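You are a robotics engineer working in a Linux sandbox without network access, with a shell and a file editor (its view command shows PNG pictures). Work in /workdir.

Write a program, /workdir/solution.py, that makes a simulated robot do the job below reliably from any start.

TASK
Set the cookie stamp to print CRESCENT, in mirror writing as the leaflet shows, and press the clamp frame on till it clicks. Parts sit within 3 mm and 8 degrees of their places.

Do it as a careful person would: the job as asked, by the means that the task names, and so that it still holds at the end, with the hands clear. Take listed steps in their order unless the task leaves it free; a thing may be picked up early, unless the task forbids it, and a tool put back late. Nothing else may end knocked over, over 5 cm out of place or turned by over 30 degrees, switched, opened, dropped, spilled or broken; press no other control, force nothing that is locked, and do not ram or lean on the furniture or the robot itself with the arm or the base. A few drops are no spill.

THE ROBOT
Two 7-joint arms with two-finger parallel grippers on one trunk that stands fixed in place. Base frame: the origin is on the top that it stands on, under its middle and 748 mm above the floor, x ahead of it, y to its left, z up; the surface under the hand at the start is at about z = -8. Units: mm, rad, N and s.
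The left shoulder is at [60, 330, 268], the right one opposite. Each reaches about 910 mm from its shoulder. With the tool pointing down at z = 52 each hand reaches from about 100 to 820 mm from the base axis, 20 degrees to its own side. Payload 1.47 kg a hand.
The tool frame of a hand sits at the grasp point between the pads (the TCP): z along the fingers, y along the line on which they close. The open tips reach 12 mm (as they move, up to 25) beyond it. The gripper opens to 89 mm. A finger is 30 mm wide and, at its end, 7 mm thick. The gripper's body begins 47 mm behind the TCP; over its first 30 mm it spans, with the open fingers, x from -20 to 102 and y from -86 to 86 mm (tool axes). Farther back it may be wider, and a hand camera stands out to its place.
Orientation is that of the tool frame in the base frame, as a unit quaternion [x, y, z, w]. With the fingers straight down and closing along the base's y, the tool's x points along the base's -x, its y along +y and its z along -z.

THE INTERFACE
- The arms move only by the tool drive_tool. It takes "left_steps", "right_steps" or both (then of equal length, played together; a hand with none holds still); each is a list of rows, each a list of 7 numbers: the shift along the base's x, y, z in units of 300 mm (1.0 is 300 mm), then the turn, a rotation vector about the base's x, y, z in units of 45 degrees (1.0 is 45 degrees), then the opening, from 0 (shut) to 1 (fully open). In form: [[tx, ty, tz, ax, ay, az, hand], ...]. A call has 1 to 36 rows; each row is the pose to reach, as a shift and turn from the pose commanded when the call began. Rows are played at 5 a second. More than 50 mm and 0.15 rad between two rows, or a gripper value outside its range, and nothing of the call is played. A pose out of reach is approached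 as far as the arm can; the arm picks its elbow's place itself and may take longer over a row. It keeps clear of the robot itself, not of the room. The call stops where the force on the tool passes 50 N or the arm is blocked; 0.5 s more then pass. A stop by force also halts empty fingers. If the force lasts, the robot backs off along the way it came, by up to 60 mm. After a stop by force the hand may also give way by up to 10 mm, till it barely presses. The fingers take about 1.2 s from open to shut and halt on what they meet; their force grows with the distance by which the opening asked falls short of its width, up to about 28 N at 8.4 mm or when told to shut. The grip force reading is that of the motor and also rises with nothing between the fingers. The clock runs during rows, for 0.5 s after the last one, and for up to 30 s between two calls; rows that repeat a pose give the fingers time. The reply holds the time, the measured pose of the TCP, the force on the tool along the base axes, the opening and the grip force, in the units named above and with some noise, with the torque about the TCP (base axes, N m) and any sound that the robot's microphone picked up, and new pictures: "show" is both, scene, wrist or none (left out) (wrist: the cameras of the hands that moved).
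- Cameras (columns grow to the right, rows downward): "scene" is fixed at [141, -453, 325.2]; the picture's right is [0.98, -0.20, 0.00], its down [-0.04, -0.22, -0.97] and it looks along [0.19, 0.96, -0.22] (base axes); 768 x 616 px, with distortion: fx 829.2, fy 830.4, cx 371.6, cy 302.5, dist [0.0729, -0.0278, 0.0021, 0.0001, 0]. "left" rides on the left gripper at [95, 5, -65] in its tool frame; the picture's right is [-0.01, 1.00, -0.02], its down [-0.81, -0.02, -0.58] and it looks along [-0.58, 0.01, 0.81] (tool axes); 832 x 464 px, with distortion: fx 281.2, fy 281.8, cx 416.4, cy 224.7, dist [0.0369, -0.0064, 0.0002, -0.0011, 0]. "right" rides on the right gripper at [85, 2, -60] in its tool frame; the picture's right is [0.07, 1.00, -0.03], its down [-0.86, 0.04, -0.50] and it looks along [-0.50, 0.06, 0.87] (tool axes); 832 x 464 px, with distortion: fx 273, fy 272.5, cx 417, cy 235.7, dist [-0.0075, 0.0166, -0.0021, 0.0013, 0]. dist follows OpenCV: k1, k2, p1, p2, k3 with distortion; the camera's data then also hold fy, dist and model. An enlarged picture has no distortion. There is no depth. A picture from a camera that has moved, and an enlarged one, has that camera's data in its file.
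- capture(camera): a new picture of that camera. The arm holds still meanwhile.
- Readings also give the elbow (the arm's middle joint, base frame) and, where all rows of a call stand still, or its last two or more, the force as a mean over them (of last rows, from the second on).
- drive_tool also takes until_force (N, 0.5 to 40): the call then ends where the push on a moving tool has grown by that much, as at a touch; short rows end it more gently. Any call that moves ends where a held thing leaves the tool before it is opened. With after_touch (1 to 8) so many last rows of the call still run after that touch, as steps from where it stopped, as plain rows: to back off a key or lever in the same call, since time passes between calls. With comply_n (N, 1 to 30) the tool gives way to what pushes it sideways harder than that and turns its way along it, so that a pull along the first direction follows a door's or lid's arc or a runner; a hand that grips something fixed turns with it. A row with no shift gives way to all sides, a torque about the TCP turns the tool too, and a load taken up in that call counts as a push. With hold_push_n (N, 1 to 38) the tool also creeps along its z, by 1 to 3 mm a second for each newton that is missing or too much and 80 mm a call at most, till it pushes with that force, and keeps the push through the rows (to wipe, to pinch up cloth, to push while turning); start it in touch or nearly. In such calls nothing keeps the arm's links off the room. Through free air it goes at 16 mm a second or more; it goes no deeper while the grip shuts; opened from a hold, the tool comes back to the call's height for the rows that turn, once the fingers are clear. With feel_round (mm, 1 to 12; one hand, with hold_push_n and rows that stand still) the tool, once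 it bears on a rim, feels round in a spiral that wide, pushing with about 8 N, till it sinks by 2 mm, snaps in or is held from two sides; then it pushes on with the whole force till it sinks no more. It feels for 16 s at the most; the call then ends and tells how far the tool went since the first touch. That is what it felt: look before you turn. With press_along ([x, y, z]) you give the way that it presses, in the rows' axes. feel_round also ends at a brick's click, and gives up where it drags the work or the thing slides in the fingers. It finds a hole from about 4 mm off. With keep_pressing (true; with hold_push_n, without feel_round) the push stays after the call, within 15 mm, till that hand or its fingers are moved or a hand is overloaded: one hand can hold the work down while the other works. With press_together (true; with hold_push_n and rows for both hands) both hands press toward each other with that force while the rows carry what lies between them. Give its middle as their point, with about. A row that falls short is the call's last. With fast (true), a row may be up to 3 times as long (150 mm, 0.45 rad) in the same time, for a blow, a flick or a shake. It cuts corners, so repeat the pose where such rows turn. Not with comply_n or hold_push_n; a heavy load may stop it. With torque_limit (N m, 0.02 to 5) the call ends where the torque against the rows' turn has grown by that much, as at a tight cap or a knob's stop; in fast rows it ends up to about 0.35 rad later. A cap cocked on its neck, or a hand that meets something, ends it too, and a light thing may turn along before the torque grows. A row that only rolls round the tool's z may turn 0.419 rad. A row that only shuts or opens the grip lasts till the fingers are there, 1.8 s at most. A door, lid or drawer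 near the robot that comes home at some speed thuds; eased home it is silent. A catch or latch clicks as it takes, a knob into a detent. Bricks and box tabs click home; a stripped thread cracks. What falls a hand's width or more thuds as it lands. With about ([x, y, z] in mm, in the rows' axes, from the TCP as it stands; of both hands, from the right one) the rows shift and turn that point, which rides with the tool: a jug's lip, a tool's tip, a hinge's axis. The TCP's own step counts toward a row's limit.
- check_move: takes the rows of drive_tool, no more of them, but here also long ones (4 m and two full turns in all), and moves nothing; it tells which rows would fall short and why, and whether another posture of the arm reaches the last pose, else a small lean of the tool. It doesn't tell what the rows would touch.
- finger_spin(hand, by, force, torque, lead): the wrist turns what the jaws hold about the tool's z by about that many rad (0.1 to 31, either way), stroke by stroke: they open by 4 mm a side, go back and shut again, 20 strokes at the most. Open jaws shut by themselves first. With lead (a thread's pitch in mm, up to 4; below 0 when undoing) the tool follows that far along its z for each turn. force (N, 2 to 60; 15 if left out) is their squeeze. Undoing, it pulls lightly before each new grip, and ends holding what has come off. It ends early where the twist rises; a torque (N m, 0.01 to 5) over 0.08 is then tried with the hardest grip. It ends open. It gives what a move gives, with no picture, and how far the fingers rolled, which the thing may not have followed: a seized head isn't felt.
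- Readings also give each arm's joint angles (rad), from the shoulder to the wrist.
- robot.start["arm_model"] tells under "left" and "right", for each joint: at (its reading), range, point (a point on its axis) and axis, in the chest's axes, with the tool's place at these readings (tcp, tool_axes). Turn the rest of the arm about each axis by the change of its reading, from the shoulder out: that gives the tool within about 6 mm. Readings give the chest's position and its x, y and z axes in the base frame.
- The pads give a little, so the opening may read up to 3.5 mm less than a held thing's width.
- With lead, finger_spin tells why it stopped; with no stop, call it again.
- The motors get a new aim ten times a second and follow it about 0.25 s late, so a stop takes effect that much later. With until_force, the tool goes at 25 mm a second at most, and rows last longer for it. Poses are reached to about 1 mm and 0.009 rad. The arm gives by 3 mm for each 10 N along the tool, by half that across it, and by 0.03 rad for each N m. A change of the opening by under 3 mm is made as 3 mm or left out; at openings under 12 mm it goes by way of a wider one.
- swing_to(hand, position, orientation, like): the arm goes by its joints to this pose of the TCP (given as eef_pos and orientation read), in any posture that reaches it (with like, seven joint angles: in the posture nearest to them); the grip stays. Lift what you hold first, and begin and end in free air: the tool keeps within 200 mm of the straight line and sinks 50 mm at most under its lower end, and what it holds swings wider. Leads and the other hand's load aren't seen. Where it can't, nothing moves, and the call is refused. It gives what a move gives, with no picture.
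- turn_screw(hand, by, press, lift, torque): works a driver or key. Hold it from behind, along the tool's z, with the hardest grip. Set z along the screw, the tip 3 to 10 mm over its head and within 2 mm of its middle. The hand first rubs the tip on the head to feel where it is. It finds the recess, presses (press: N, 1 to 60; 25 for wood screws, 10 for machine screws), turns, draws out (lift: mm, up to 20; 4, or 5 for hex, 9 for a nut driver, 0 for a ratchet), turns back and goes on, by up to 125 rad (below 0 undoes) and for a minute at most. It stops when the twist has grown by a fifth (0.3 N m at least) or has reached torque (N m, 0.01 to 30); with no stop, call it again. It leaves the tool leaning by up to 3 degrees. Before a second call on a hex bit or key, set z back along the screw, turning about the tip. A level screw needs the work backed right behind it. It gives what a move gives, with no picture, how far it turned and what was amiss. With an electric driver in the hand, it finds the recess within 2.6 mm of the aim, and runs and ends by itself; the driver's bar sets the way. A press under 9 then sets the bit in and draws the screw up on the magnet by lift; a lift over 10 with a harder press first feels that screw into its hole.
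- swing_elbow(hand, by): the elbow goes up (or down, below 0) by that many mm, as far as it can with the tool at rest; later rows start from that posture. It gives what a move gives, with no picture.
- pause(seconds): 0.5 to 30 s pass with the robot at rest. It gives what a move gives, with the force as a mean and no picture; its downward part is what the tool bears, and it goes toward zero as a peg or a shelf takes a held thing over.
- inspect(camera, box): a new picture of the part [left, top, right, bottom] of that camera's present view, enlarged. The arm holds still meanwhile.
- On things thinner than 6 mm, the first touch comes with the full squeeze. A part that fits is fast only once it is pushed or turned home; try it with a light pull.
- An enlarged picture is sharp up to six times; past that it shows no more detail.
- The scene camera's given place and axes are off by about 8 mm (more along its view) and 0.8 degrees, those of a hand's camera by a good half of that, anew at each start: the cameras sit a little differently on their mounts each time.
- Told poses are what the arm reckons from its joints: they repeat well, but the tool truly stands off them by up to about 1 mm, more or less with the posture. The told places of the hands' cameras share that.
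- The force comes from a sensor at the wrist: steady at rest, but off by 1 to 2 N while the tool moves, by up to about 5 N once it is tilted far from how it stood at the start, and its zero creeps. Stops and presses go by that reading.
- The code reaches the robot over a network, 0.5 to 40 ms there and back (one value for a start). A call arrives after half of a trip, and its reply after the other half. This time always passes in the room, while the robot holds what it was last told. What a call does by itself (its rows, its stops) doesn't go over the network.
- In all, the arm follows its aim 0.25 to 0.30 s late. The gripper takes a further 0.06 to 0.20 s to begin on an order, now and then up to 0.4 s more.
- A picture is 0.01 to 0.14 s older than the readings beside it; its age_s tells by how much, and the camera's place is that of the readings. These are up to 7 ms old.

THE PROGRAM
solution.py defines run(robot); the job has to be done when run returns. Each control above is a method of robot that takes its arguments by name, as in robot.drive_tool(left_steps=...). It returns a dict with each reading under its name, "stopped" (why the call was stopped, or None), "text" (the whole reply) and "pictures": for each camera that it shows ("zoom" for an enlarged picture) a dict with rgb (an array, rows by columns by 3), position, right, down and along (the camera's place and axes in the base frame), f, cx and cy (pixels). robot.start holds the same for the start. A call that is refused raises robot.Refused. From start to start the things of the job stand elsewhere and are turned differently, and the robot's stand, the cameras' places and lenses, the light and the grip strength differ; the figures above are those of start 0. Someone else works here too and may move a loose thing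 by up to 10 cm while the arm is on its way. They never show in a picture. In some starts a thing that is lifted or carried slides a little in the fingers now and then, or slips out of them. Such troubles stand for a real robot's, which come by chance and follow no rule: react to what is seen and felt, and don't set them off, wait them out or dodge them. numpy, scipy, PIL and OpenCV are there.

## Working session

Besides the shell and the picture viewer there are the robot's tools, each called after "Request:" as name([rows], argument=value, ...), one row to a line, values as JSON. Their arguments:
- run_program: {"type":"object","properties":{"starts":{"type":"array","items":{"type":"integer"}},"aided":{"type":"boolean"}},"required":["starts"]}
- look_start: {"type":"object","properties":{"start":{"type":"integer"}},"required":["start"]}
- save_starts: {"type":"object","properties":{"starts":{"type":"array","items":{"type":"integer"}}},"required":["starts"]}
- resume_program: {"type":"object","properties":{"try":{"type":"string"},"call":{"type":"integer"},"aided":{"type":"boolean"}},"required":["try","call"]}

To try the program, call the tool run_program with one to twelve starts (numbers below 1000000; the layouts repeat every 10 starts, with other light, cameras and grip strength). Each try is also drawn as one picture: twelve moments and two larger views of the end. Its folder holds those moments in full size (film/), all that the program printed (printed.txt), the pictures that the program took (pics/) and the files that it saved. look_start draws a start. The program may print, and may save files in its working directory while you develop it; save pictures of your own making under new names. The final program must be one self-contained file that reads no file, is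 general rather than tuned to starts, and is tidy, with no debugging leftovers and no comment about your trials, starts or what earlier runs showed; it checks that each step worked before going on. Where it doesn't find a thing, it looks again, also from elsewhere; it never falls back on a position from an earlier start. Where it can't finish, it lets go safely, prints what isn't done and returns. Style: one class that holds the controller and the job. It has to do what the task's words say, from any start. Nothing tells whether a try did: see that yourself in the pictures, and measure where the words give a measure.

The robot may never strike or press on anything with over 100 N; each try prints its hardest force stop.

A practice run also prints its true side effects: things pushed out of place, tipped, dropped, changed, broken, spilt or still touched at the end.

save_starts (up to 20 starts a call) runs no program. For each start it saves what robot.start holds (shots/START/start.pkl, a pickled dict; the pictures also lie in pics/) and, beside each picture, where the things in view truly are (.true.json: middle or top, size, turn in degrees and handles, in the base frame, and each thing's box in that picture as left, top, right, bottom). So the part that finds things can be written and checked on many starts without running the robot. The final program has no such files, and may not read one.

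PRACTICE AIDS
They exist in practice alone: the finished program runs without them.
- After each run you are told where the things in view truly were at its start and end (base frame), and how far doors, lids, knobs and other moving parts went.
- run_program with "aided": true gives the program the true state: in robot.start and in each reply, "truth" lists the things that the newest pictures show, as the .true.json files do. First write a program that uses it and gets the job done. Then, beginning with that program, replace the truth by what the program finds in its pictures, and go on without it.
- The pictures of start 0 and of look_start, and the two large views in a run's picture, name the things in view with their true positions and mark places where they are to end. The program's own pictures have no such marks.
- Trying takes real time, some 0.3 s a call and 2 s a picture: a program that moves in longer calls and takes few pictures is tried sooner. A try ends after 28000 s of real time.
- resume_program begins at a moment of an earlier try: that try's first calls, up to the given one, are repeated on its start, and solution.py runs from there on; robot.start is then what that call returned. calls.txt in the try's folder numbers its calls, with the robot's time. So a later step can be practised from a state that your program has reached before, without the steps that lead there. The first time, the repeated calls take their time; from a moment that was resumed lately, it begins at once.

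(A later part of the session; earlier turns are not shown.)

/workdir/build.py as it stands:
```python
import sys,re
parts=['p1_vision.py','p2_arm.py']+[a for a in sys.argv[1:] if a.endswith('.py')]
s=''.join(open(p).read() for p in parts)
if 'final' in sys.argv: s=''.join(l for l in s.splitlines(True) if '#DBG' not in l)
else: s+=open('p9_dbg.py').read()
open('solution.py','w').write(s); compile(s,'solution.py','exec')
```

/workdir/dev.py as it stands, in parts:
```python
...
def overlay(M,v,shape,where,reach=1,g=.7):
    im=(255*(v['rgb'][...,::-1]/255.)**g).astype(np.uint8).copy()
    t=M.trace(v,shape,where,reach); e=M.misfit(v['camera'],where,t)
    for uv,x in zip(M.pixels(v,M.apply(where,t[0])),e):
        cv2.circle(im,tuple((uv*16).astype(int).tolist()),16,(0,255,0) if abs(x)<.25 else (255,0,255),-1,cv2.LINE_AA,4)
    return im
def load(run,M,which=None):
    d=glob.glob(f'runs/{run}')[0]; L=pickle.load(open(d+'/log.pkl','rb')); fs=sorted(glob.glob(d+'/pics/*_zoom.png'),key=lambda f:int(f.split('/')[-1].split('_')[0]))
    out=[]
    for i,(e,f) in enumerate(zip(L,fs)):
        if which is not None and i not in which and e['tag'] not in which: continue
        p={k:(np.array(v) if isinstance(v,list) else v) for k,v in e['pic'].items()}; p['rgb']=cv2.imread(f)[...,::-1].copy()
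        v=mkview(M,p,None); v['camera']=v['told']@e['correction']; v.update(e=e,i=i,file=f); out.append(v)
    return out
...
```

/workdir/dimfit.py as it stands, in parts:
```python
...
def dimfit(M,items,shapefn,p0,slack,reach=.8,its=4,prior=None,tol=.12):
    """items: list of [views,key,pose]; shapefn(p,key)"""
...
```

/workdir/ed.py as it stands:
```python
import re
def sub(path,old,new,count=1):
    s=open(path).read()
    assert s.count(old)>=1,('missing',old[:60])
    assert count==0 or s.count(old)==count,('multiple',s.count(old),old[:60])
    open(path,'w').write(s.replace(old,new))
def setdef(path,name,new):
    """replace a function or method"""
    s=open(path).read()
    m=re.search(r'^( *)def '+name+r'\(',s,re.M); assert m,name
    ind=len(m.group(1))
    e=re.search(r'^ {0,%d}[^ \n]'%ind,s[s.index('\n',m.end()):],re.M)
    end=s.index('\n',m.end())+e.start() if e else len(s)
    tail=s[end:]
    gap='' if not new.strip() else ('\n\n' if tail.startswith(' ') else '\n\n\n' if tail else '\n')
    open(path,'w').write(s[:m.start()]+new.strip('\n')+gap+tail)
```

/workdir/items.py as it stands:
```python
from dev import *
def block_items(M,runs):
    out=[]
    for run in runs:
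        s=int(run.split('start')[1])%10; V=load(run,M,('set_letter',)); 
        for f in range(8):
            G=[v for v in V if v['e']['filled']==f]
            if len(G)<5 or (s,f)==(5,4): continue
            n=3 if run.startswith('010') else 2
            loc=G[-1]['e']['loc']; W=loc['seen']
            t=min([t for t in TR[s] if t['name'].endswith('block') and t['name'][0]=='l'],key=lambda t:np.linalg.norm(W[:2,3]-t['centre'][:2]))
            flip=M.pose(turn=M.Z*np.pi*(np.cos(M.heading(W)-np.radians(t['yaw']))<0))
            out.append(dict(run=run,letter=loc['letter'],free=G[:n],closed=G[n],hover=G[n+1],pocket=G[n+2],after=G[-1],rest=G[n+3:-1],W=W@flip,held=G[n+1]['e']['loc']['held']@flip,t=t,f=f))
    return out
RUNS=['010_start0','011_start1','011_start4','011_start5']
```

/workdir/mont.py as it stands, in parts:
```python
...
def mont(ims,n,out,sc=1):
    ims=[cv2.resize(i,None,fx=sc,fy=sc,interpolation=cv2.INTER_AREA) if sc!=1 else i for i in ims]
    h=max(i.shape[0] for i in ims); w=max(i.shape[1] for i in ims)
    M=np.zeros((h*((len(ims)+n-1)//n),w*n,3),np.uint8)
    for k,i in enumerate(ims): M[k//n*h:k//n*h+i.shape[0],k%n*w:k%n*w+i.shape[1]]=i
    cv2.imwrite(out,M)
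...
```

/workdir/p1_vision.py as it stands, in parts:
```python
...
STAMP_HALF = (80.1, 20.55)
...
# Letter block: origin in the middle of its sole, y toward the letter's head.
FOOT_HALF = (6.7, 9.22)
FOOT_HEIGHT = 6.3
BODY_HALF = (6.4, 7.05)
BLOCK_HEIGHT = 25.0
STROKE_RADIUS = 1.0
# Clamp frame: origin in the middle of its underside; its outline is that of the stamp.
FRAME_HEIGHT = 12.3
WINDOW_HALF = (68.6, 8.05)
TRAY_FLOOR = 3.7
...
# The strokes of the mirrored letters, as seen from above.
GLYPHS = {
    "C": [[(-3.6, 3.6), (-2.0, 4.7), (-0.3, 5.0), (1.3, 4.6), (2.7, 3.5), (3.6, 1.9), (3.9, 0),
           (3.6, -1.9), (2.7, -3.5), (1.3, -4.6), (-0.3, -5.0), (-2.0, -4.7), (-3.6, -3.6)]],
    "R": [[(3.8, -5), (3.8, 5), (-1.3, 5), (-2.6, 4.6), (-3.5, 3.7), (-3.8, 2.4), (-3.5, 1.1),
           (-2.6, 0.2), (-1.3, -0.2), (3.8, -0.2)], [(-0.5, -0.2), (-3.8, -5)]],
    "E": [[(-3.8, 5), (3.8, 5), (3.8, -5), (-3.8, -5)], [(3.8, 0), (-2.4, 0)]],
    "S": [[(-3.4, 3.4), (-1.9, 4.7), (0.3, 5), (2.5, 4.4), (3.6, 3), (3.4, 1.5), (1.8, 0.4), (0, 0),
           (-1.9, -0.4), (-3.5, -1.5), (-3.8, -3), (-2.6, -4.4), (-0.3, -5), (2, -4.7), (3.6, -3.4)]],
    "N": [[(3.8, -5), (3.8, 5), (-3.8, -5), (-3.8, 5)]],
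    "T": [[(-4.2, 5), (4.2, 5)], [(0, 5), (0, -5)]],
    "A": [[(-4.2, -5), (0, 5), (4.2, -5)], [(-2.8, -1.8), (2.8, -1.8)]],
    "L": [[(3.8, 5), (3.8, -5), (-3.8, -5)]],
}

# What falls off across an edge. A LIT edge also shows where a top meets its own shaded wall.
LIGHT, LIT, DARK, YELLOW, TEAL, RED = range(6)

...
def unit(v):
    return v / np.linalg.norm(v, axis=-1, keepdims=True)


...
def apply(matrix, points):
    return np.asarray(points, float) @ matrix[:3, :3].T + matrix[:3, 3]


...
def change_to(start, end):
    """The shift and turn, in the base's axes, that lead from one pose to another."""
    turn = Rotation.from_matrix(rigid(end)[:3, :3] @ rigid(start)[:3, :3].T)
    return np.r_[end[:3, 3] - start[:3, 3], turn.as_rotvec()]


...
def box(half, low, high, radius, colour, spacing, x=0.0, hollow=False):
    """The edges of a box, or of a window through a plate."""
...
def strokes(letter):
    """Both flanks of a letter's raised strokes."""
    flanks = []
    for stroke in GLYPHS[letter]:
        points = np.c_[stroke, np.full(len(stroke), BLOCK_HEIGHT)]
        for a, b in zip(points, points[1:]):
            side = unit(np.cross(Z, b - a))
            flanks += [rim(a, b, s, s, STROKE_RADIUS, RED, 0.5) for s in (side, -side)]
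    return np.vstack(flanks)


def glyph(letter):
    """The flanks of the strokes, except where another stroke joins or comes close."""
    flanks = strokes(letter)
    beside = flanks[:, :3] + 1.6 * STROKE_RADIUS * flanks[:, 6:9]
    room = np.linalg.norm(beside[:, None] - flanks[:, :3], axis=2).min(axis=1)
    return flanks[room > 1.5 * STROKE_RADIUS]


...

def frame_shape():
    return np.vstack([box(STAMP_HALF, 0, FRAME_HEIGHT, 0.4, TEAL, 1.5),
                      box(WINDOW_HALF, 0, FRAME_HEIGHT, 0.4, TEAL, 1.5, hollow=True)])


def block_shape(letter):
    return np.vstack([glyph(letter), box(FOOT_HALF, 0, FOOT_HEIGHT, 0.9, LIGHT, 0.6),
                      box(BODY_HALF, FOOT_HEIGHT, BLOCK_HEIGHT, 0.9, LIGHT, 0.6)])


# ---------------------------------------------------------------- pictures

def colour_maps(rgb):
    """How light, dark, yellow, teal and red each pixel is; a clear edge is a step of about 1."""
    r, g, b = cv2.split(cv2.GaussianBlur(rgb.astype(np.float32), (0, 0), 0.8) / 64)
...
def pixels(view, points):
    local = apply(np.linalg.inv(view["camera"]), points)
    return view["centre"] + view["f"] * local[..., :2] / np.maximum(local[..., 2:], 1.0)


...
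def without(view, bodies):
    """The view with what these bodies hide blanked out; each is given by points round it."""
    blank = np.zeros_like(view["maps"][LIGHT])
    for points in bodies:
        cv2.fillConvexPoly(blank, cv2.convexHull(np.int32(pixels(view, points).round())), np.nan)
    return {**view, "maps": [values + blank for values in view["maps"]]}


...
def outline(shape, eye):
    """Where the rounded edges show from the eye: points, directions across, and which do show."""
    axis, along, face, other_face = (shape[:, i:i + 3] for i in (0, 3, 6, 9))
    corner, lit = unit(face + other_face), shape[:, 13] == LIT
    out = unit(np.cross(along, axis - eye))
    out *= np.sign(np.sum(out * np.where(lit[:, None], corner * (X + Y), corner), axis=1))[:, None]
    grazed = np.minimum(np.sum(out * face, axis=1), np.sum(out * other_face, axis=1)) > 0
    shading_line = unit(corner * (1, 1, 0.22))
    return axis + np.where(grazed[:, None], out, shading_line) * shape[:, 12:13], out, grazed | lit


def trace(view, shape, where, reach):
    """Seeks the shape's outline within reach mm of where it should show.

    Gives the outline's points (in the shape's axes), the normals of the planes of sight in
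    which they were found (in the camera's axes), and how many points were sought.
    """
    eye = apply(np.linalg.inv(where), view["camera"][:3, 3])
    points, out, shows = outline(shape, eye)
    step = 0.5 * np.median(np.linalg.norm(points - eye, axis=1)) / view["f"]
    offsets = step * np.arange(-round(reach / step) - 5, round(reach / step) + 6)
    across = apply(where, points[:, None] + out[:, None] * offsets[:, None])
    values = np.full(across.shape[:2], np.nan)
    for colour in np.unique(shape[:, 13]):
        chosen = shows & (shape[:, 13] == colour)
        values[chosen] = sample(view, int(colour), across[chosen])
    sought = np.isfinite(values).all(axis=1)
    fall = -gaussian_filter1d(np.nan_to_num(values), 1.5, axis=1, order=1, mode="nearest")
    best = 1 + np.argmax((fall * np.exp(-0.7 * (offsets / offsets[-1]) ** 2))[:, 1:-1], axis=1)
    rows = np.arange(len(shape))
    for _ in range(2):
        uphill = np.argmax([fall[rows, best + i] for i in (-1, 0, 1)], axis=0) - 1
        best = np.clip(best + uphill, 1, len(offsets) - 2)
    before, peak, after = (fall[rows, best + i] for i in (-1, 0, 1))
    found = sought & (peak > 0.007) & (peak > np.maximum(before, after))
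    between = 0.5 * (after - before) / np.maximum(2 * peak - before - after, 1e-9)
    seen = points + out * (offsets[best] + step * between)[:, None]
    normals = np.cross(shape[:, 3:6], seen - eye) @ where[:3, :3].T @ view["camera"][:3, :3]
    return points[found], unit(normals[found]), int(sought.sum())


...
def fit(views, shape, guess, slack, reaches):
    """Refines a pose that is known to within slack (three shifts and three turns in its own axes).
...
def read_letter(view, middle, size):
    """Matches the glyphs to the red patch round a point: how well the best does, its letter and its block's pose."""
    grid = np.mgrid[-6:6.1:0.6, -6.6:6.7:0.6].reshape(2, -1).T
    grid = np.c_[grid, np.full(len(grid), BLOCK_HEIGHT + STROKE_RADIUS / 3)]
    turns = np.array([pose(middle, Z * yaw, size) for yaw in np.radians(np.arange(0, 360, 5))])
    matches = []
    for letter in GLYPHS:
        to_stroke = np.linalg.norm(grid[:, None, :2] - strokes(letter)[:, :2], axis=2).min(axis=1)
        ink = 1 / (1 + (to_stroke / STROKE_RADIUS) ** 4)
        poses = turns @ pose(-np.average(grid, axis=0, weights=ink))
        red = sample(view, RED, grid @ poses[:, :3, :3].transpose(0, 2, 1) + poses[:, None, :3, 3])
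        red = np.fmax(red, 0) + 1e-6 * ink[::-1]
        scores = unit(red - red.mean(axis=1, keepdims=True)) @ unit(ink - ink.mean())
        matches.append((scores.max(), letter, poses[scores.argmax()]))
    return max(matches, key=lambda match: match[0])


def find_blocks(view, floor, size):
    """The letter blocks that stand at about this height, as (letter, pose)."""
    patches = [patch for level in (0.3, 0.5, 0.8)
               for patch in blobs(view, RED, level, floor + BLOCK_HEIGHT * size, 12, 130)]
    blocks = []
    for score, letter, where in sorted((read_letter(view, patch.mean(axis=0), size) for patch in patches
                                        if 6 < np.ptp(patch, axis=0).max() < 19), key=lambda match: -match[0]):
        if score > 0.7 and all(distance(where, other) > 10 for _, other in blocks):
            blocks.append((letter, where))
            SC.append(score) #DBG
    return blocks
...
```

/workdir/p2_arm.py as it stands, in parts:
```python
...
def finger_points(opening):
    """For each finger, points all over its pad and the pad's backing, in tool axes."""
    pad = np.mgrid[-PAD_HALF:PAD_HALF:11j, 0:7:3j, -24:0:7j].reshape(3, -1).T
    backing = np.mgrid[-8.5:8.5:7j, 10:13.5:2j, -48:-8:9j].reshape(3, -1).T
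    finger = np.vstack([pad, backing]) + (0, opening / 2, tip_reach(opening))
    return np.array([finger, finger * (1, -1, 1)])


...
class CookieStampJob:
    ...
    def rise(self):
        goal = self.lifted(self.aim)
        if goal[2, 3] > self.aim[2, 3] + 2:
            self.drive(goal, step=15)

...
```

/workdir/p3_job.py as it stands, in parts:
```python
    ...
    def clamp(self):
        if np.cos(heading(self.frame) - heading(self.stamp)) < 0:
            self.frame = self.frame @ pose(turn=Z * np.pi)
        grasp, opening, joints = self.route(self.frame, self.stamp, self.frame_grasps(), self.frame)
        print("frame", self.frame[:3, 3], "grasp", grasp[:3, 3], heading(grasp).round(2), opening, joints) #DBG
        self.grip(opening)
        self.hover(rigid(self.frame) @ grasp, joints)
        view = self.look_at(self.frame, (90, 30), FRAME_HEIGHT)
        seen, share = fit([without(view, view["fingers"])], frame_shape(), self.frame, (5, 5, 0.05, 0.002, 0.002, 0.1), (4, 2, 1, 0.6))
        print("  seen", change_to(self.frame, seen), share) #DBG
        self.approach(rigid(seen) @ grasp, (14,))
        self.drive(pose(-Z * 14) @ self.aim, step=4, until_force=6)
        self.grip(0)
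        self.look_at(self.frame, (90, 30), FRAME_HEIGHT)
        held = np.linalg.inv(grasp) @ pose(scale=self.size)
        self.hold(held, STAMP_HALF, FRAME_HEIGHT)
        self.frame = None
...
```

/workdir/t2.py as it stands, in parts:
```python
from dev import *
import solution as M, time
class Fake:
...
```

View /workdir/v/m.png

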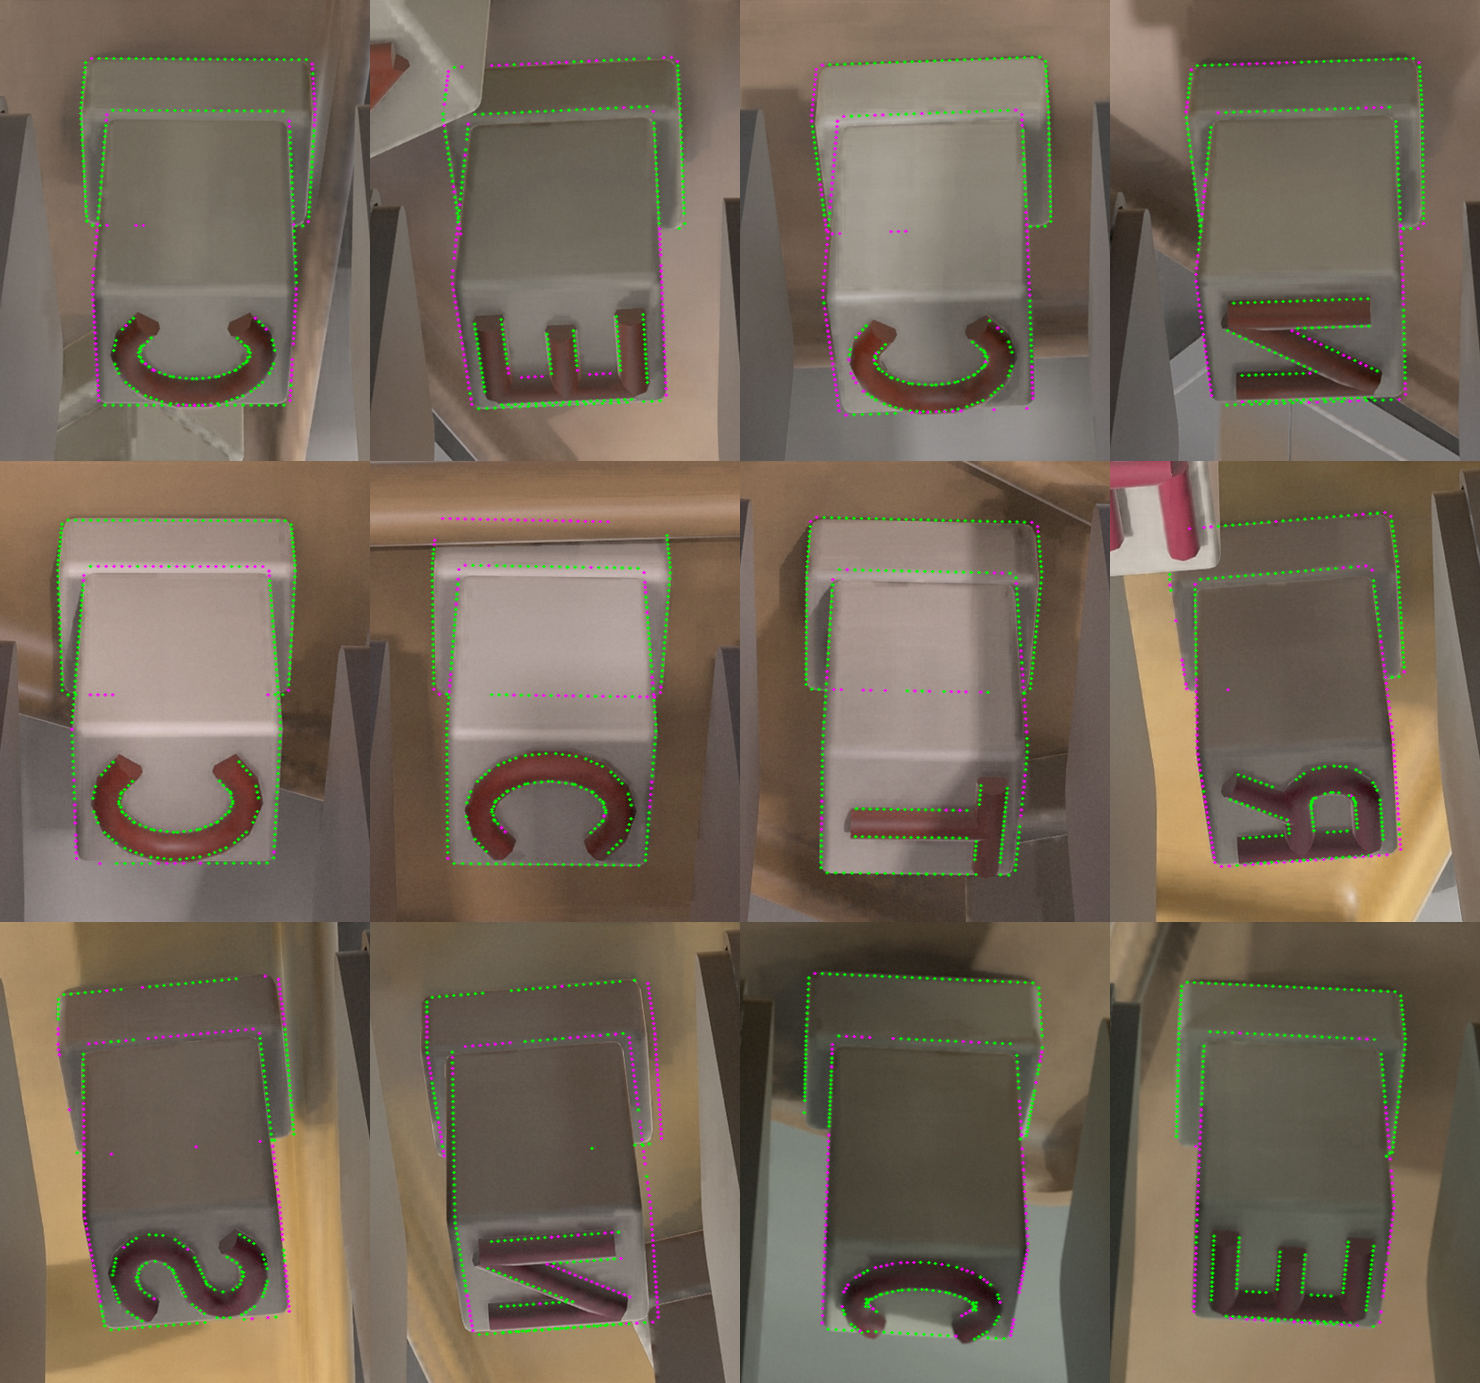

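```bash
cd /workdir && python3 - <<'E'
from ed import *
sub('p1_vision.py','''# What falls off across an edge. A LIT edge also shows where a top meets its own shaded wall.
''','''# What falls off across an edge; LIGHT may also rise. A LIT edge also shows where a top meets its shaded wall.
''')
sub('p1_vision.py','''    best = 1 + np.argmax((fall''','''    fall = np.where(shape[:, 13:] == LIGHT, np.abs(fall), fall)
    best = 1 + np.argmax((fall''')
sub('p1_vision.py','''FOOT_HALF = (6.7, 9.22)
FOOT_HEIGHT = 6.3
BODY_HALF = (6.4, 7.05)
BLOCK_HEIGHT = 25.0
STROKE_RADIUS = 1.0
''','''FOOT_HALF = (6.7, 9.27)
FOOT_HEIGHT = 6.2
BODY_HALF = (6.7, 7.2)
BLOCK_HEIGHT = 24.4
STROKE_HEIGHT = 25.1
STROKE_RADIUS = 0.93
''')
sub('p1_vision.py','np.full(len(stroke), BLOCK_HEIGHT)','np.full(len(stroke), STROKE_HEIGHT)')
sub('p1_vision.py','np.full(len(grid), BLOCK_HEIGHT + STROKE_RADIUS / 3)','np.full(len(grid), STROKE_HEIGHT)')
sub('p1_vision.py','floor + BLOCK_HEIGHT * size, 12, 130','floor + STROKE_HEIGHT * size, 12, 130')
setdef('p1_vision.py','block_shape','''
def block_shape(letter):
    """The letter and the block's edges, but for those where the foot and the body meet."""
    foot = box(FOOT_HALF, 0, FOOT_HEIGHT, RAD, LIGHT, 0.6)
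    body = box(BODY_HALF, FOOT_HEIGHT, BLOCK_HEIGHT, RAD, LIGHT, 0.6)
    return np.vstack([glyph(letter), foot[(foot[:, 2] < 3) | (np.abs(foot[:, 1]) > BODY_HALF[1] + 0.5)],
                      body[body[:, 2] > FOOT_HEIGHT + 2]])
RAD = 0.9
''')
E
cat > t9.py <<'E'
from items import *
from dimfit import *
import p1_vision as M, copy
I=block_items(M,RUNS); _,Ws=pickle.load(open('B.pkl','rb'))
items=[[it['free'],it['letter'],W] for it,W in zip(I,Ws)]
def shp(p,l):
    M.STROKE_HEIGHT,M.BLOCK_HEIGHT,M.RAD=p[:3]; M.BODY_HALF=(p[3],p[4]); M.FOOT_HALF=(p[3],p[5]); M.FOOT_HEIGHT=p[6]
    return M.block_shape(l)
p=dimfit(M,items,shp,[25.1,24.4,.8,6.7,7.2,9.27,6.2],(3,3,3,.001,.001,.05),its=5,reach=.6,prior=[1,1,.3,.01,1,1,1])
print(np.array([(i['closed']['e']['stamp'][2,3]-it[2][2,3])/i['closed']['e']['size'] for it,i in zip(items,I)]))
pickle.dump((p,[i[2] for i in items]),open('B2.pkl','wb'))
items=[[[v],l,W] for vs,l,W in items for v in vs]
p=dimfit(M,items,shp,p,(3,3,.01,.002,.002,.05),its=5,reach=.5,prior=[1,1,.3,1,1,1,1])
E
python3 t9.py
```

```text
0 [25.09 24.45  0.81  6.71  7.2   9.28  6.6 ] 0.091
1 [25.08 24.45  0.79  6.71  7.2   9.28  6.79] 0.086
2 [25.07 24.45  0.78  6.71  7.2   9.27  6.89] 0.085
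3 [25.07 24.45  0.77  6.71  7.2   9.27  6.94] 0.084
4 [25.07 24.45  0.77  6.7   7.2   9.27  6.95] 0.083
[38.72 39.23 39.77 39.17 38.21 39.08 39.   39.01 38.56 38.6  37.8  37.99 37.43 39.22 37.85 38.97 38.94 39.35 39.18 38.77 39.5  39.48 39.59 39.  ]
0 [25.02 24.38  0.68  6.7   7.2   9.27  6.87] 0.053
1 [25.01 24.37  0.67  6.7   7.2   9.27  6.85] 0.051
2 [25.01 24.37  0.67  6.7   7.2   9.28  6.82] 0.051
3 [25.01 24.38  0.68  6.7   7.2   9.28  6.82] 0.05
4 [25.02 24.39  0.69  6.7   7.2   9.28  6.83] 0.049
```

```bash
cd /workdir && python3 - <<'E'
from ed import *
sub('p1_vision.py','FOOT_HEIGHT = 6.2','FOOT_HEIGHT = 6.8')
sub('p1_vision.py','STROKE_HEIGHT = 25.1','STROKE_HEIGHT = 25.0')
sub('p1_vision.py',', RAD, LIGHT',', 0.7, LIGHT',2)
sub('p1_vision.py','RAD = 0.9\n','')
E
cat > t10.py <<'E'
from items import *
from dimfit import *
import p1_vision as M, copy
I=block_items(M,RUNS); _,Ws=pickle.load(open('B2.pkl','rb')); ims=[]
for it,W in sorted(zip(I,Ws),key=lambda a:a[0]['letter']):
    if it['letter'] in 'CE' and it['f']>3 or it['letter']=='E' and it['run']=='011_start5': continue
    v=it['free'][0]; sh=M.block_shape(it['letter']); W,_=M.fit([v],sh,W,(1,1,.01,.001,.001,.02),(.6,.4))
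    g=np.mgrid[8:-8:-.05,-8:8:.05]; P=np.stack([g[1],g[0],g[0]*0+25.0],-1)
    uv=M.pixels(v,M.apply(W,P)).astype(np.float32); im=cv2.remap(v['rgb'],uv[...,0],uv[...,1],cv2.INTER_CUBIC)[...,::-1]
    im=(255*(im/255.)**.6).astype(np.uint8).copy()
    for a in range(-6,7,2):
        for b in range(-6,7,2): cv2.circle(im,(160+a*20,160+b*20),1,(255,0,0),-1)
    for st in M.GLYPHS[it['letter']]: cv2.polylines(im,[np.int32((np.array(st)*[1,-1]+8)/.05)],False,(0,255,0),1)
    ims.append(im)
mont(ims[2:17],5,'v/m.png')
E
python3 t10.py
```

```text
(no output)
```

View /workdir/v/m.png

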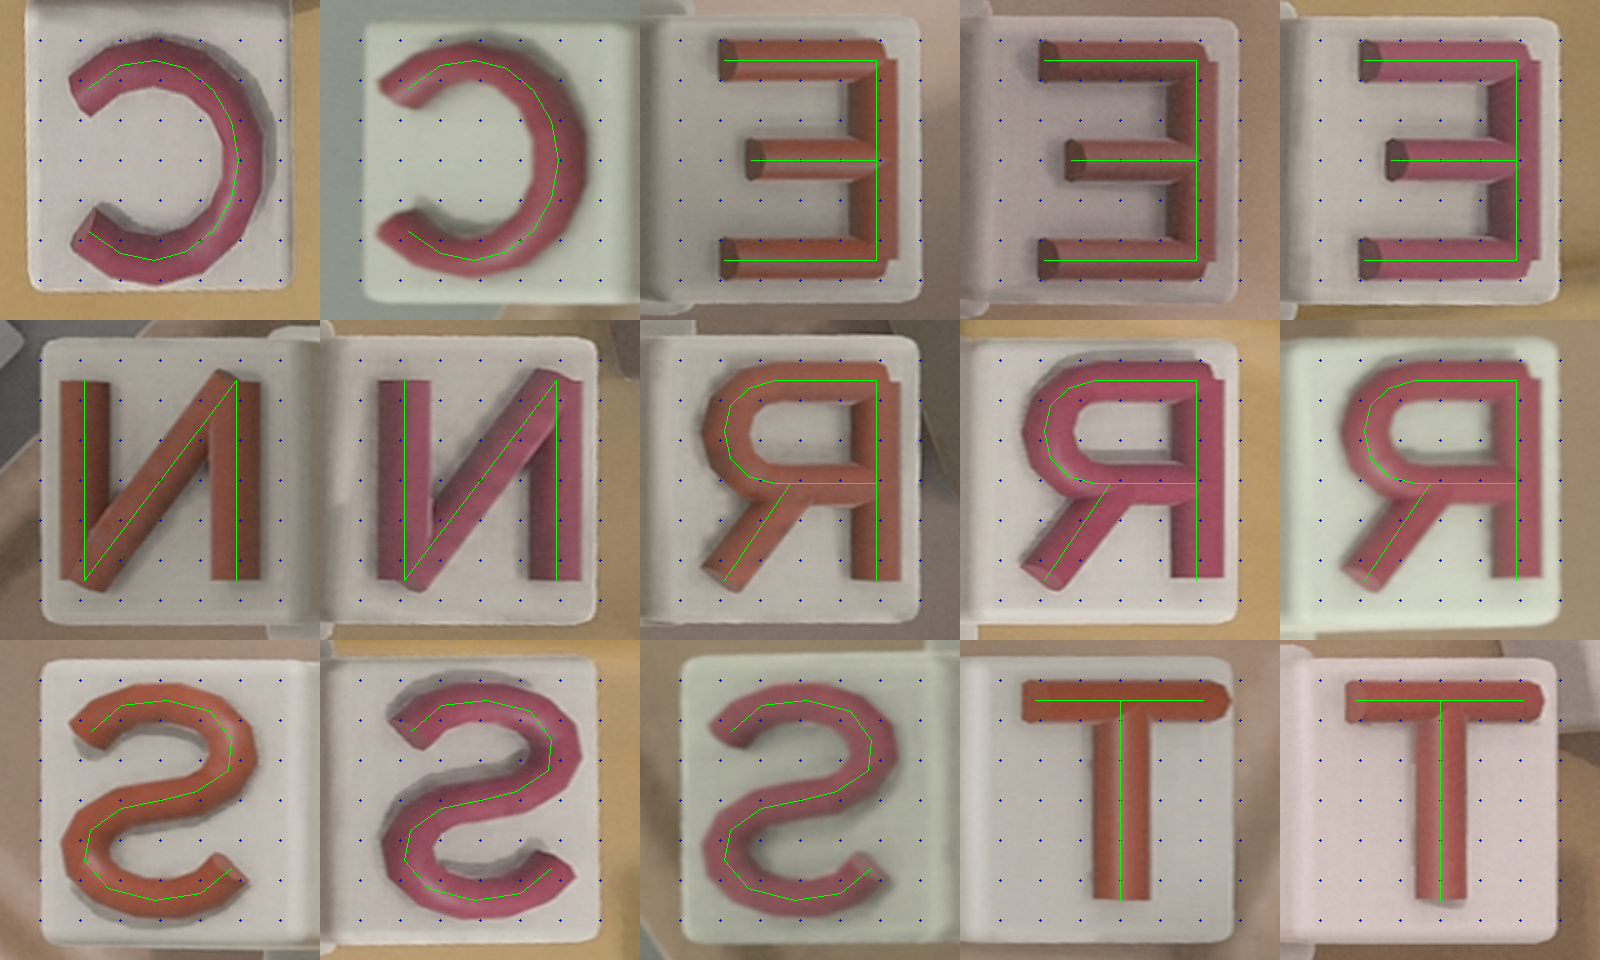

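```bash
cd /workdir && cat > t11.py <<'E'
from items import *
from dimfit import *
import p1_vision as M, copy, io, contextlib
I=block_items(M,RUNS); _,Ws=pickle.load(open('B2.pkl','rb'))
for L in 'CRESNT':
    G=M.GLYPHS[L]; n=[len(s) for s in G]; p0=np.r_[np.concatenate(G).ravel(),.93]
    def shp(p,l):
        M.GLYPHS[L]=np.split(p[:-1].reshape(-1,2),np.cumsum(n)[:-1]); s=M.block_shape(L); s[s[:,13]==M.RED,12]=p[-1]; return s
    items=[[[v],L,W] for it,W in zip(I,Ws) if it['letter']==L for v in it['free']+[it['closed']]]
    with contextlib.redirect_stdout(io.StringIO()) as o: p=dimfit(M,items,shp,p0,(3,3,.3,.002,.002,.05),its=4,reach=.5,prior=np.full(len(p0),.2))
    print(L,o.getvalue().split()[-1],p[:-1].reshape(-1,2).round(2).tolist(),p[-1].round(2))
    if L=='S': print((p[:-1].reshape(-1,2)+p[:-1].reshape(-1,2)[::-1])[:8].round(2).tolist())
E
python3 t11.py
cat > t12.py <<'E'
from items import *
from dimfit import *
import p1_vision as M
items=[]
for run in RUNS[1:3]:
    V=load(run,M,('clamp',)); V=[dict(v,**M.without(v,[])) for v in V]
    e=V[1]['e']; items.append([V[:2],'',e['loc']['seen']]); items.append([V[-1:],'',e['stamp']])
def shp(p,l): return np.vstack([M.box(p[:2],0,p[2],p[5],M.TEAL,1.5),M.box(p[3:5],0,p[2],p[5],M.TEAL,1.5,hollow=True)])
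p=dimfit(M,items,shp,[80.1,20.55,12.3,68.6,8.05,.7],(3,3,1,.003,.003,.05),its=6,reach=1.2,prior=[1,.01,1,1,1,.1])
for it in items: print(it[2][:3,3],it[0][0]['e']['stamp'][:3,3])
mont([overlay(M,v,shp(p,''),it[2],1.2)[:,260:580] for it in items for v in it[0]],6,'v/m.png',1)
E
python3 t12.py
```

```text
C 0.054 [[-3.55, 3.53], [-2.11, 4.54], [-0.22, 4.89], [1.58, 4.42], [2.97, 3.35], [3.87, 1.85], [4.24, 0.17], [3.97, -1.71], [3.05, -3.29], [1.6, -4.48], [-0.22, -4.92], [-2.06, -4.59], [-3.57, -3.55]] 0.93
R 0.055 [[3.85, -5.0], [3.79, 4.92], [-1.21, 4.91], [-2.46, 4.47], [-3.35, 3.66], [-3.71, 2.36], [-3.4, 1.1], [-2.57, 0.25], [-1.21, -0.22], [3.8, -0.24], [-0.27, -0.39], [-3.91, -4.91]] 0.93
E 0.056 [[-3.8, 4.98], [3.68, 4.95], [3.69, -4.95], [-3.8, -4.93], [3.8, 0.0], [-2.4, 0.02]] 0.95
S 0.063 [[-3.48, 3.51], [-1.84, 4.68], [0.38, 4.92], [2.49, 4.31], [3.66, 3.13], [3.55, 1.51], [1.94, 0.38], [0.0, 0.0], [-1.96, -0.36], [-3.51, -1.42], [-3.76, -3.02], [-2.51, -4.4], [-0.25, -4.99], [1.94, -4.59], [3.55, -3.34]] 0.91
[[0.08, 0.17], [0.1, 0.08], [0.13, -0.07], [-0.03, -0.09], [-0.1, 0.11], [0.03, 0.09], [-0.02, 0.02], [0.01, 0.0]]
N 0.051 [[3.78, -5.0], [3.81, 5.02], [-3.79, -5.01], [-3.78, 5.0]] 0.92
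T 0.05 [[-4.2, 4.91], [4.2, 4.92], [0.01, 5.0], [0.01, -5.0]] 0.94
0 [80.01 20.51 12.3  68.81  8.51  0.79] 0.227
1 [80.03 20.51 12.28 68.84  8.58  0.9 ] 0.124
2 [80.03 20.51 12.21 68.85  8.62  0.91] 0.12
3 [80.02 20.51 12.16 68.86  8.64  0.91] 0.118
4 [80.03 20.51 12.12 68.86  8.67  0.92] 0.119
5 [80.03 20.51 12.07 68.87  8.68  0.92] 0.121
[224.5  121.66  -9.04] [294.76 351.38  30.77]
[295.15 351.42  30.23] [294.76 351.38  30.77]
[143.31 146.96  -9.96] [225.53 417.36  29.82]
[225.94 416.81  29.01] [225.53 417.36  29.82]
```

View /workdir/v/m.png

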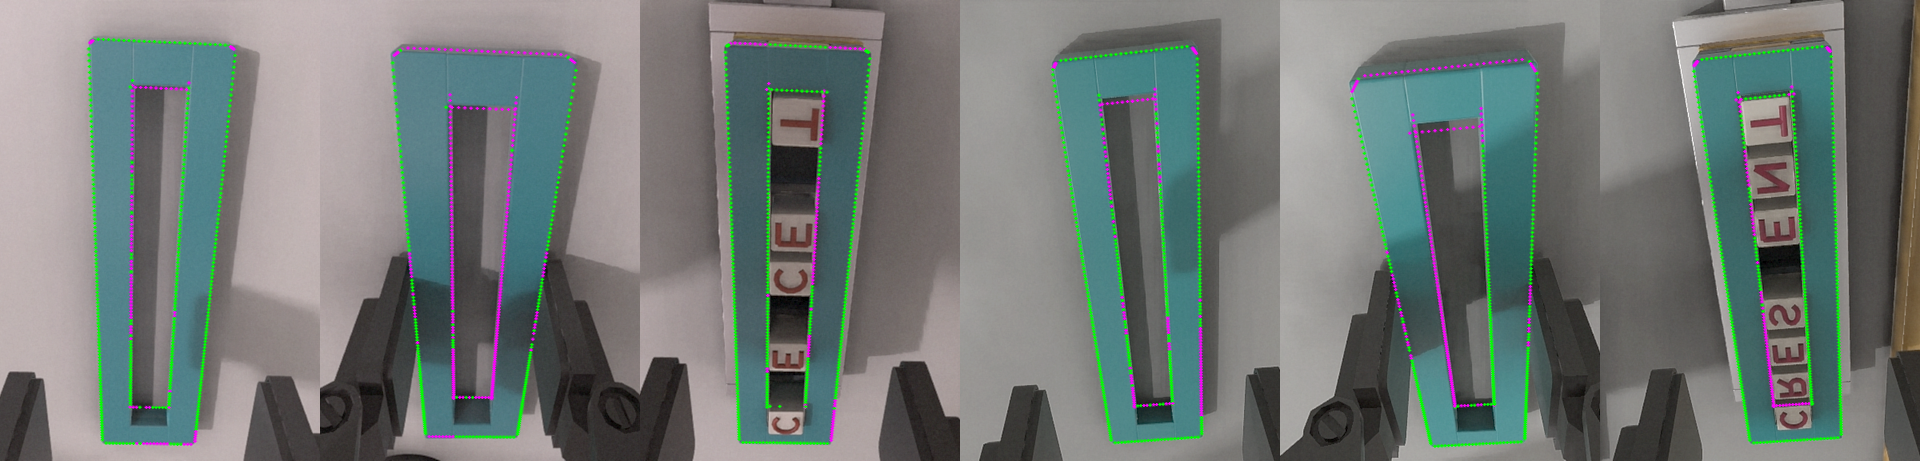

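```bash
cd /workdir && python3 - <<'E'
import re
s=open('p1_vision.py').read()
a=s.index('GLYPHS = {'); b=s.index('}\n',a)
s=s[:a]+'''GLYPHS = {
    "C": [[(-3.55, 3.55), (-2.1, 4.55), (-0.2, 4.9), (1.6, 4.45), (3, 3.3), (3.9, 1.8), (4.25, 0),
           (3.9, -1.8), (3, -3.3), (1.6, -4.45), (-0.2, -4.9), (-2.1, -4.55), (-3.55, -3.55)]],
    "R": [[(3.8, -5), (3.8, 4.9), (-1.2, 4.9), (-2.5, 4.45), (-3.35, 3.65), (-3.7, 2.35), (-3.4, 1.1),
           (-2.55, 0.25), (-1.2, -0.2), (3.8, -0.2)], [(-0.15, -0.2), (-3.9, -4.9)]],
    "E": [[(-3.8, 4.95), (3.7, 4.95), (3.7, -4.95), (-3.8, -4.95)], [(3.7, 0), (-2.4, 0)]],
    "S": [[(-3.5, 3.4), (-1.9, 4.65), (0.3, 4.95), (2.5, 4.35), (3.7, 3.1), (3.55, 1.45), (1.95, 0.4),
           (-1.95, -0.4), (-3.55, -1.45), (-3.7, -3.1), (-2.5, -4.35), (-0.3, -4.95), (1.9, -4.65), (3.5, -3.4)]],
    "N": [[(3.8, -5), (3.8, 5), (-3.8, -5), (-3.8, 5)]],
    "T": [[(-4.5, 4.9), (4.5, 4.9)], [(0, 4.9), (0, -5)]],
    "A": [[(-4.2, -5), (0, 5), (4.2, -5)], [(-2.8, -1.8), (2.8, -1.8)]],
    "L": [[(3.7, 5), (3.7, -4.95), (-3.8, -4.95)]],
'''+s[b:]
s=s.replace('WINDOW_HALF = (68.6, 8.05)','WINDOW_HALF = (69.4, 8.65)').replace('FRAME_HEIGHT, 0.4, TEAL','FRAME_HEIGHT, 0.9, TEAL')
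open('p1_vision.py','w').write(s)
E
cat > t12.py <<'E'
from items import *
from dimfit import *
import p1_vision as M
items=[]
for run in RUNS[1:3]:
    V=load(run,M,('clamp',))
    e=V[1]['e']; items+=[[[v],'',e['loc']['seen']] for v in V[:2]]+[[[V[2]],'',V[2]['e']['tool']@V[2]['e']['loc']['held']]]
def shp(p,l): return np.vstack([M.box(p[:2],0,p[2],p[5],M.TEAL,1.5),M.box(p[3:5],0,p[2],p[5],M.TEAL,1.5,hollow=True)])
W0=[i[2] for i in items]
for it in items: it[2]=M.fit(it[0],shp([80.1,20.55,12.3,71,8.65,.9],''),it[2],(3,3,1,.003,.003,.05),(4,3,2))[0]
p=dimfit(M,items,shp,[80.1,20.55,12.3,71,8.65,.9],(3,3,1,.003,.003,.05),its=6,reach=1.5,prior=[1,.01,1,1,1,.1])
for it,W in zip(items,W0): print(M.change_to(np.eye(4),np.linalg.inv(W)@it[2])*[1,1,1,1e3,1e3,1e3])
mont([overlay(M,v,shp(p,''),it[2],1.2)[:,260:580] for it in items for v in it[0]],6,'v/m.png',1)
E
python3 t12.py
```

```text
0 [79.93 20.55 12.29 70.42  8.65  1.31] 0.148
1 [79.9  20.54 12.08 70.07  8.67  1.33] 0.138
2 [79.88 20.54 12.01 69.97  8.71  1.34] 0.135
3 [79.88 20.54 11.98 69.92  8.74  1.35] 0.136
4 [79.91 20.54 11.97 69.94  8.78  1.36] 0.137
5 [79.92 20.54 11.97 69.96  8.82  1.37] 0.134
[-0.16  0.11  0.42  7.92 -1.64 -0.43]
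[0.21 0.02 1.27 0.43 5.67 1.04]
[ 0.58  0.25  0.47 -0.78 -0.49  2.38]
[0.58 0.03 0.9  2.52 6.17 0.16]
[ 1.19 -0.29  0.59 -2.74  9.58 -0.24]
[ 0.74 -0.44 -5.44 -4.21  3.57  0.11]
```

View /workdir/v/m.png

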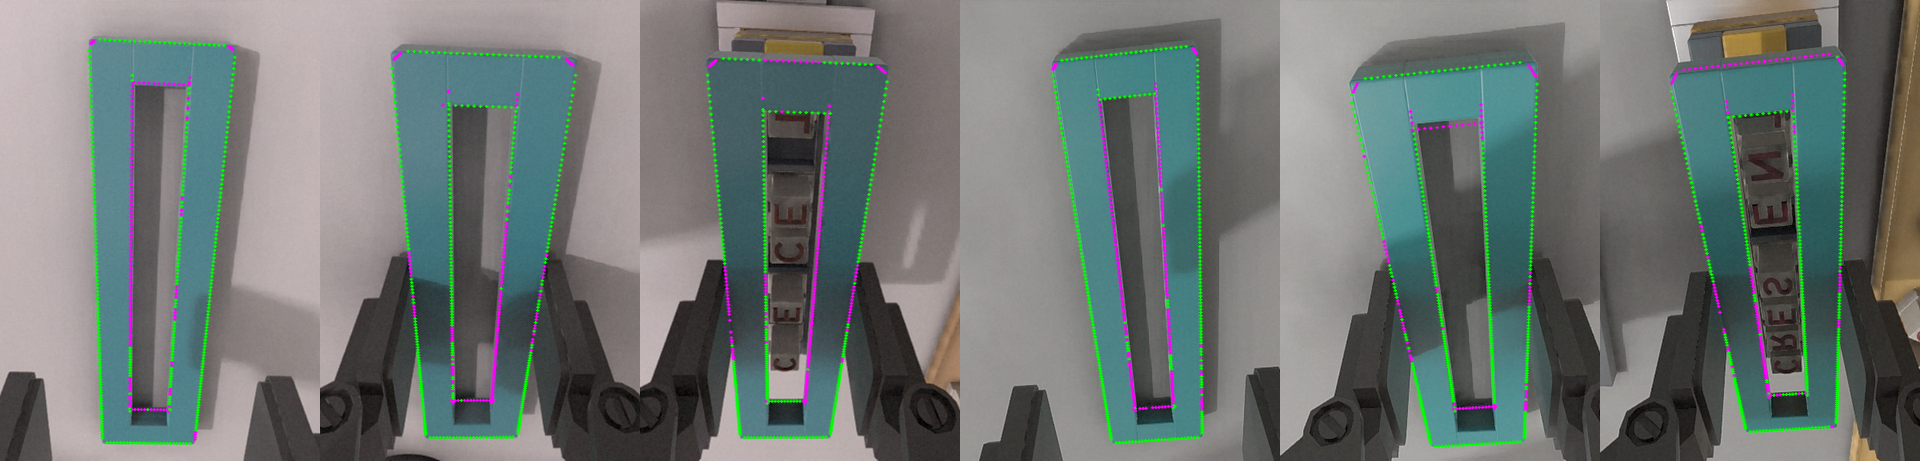

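```bash
cd /workdir && python3 - <<'E'
from ed import *
sub('p1_vision.py','corner, lit = unit(face + other_face), shape[:, 13] == LIT','corner, lit = unit(face + other_face), np.isin(shape[:, 13], (LIT, TEAL))')
sub('p1_vision.py','A LIT edge also shows where a top meets its shaded wall.','LIT and TEAL edges also show where a top meets its wall.')
setdef('p1_vision.py','frame_shape','''
def frame_shape():
    """The outline of the frame's top and of its window."""
    edges = np.vstack([box(STAMP_HALF, 0, FRAME_HEIGHT, 0.7, TEAL, 1.5),
                       box(WINDOW_HALF, 0, FRAME_HEIGHT, 0.7, TEAL, 1.5, hollow=True)])
    return edges[edges[:, 2] > FRAME_HEIGHT - 0.71]
''')
sub('t12.py','''def shp(p,l): return np.vstack([M.box(p[:2],0,p[2],p[5],M.TEAL,1.5),M.box(p[3:5],0,p[2],p[5],M.TEAL,1.5,hollow=True)])''','''def shp(p,l):
    e=np.vstack([M.box(p[:2],0,p[2],p[5],M.TEAL,1.5),M.box(p[3:5],0,p[2],p[5],M.TEAL,1.5,hollow=True)]); return e[e[:,2]>p[2]-p[5]-.01]''')
sub('t12.py','71,8.65,.9]','70,8.65,.7]',2)
sub('t12.py','prior=[1,.01,1,1,1,.1]','prior=[1,1,.001,1,1,.001]')
sub('t12.py',"    e=V[1]['e']","    V=[M.without(v,M.apply(v['e']['tool'],M.finger_points(v['e']['width']))) for v in V]; e=V[1]['e']")
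sub('t12.py','import p1_vision as M','import solution as M')
E
python3 build.py p3_job.py; python3 t12.py
```

```text
0 [80.27 20.48 12.3  69.62  8.08  0.7 ] 0.275
1 [80.23 20.43 12.3  68.79  8.02  0.7 ] 0.088
2 [80.09 20.38 12.3  68.64  7.99  0.7 ] 0.081
3 [79.92 20.32 12.3  68.49  7.96  0.7 ] 0.08
4 [79.74 20.27 12.3  68.34  7.94  0.7 ] 0.079
5 [79.56 20.22 12.3  68.18  7.92  0.7 ] 0.077
[-1.41 -0.02  1.36  3.26  2.39 -0.84]
[-1.56 -0.07  1.36  1.71  2.17  1.39]
[-1.23  0.18  0.65 -0.61 -2.73  2.13]
[-1.52 -0.01  2.04 -0.24  4.81 -0.07]
[-1.79 -0.13  0.76  1.82  0.43 -0.21]
[-1.32 -0.31 -5.13  2.06 -0.62 -0.27]
```

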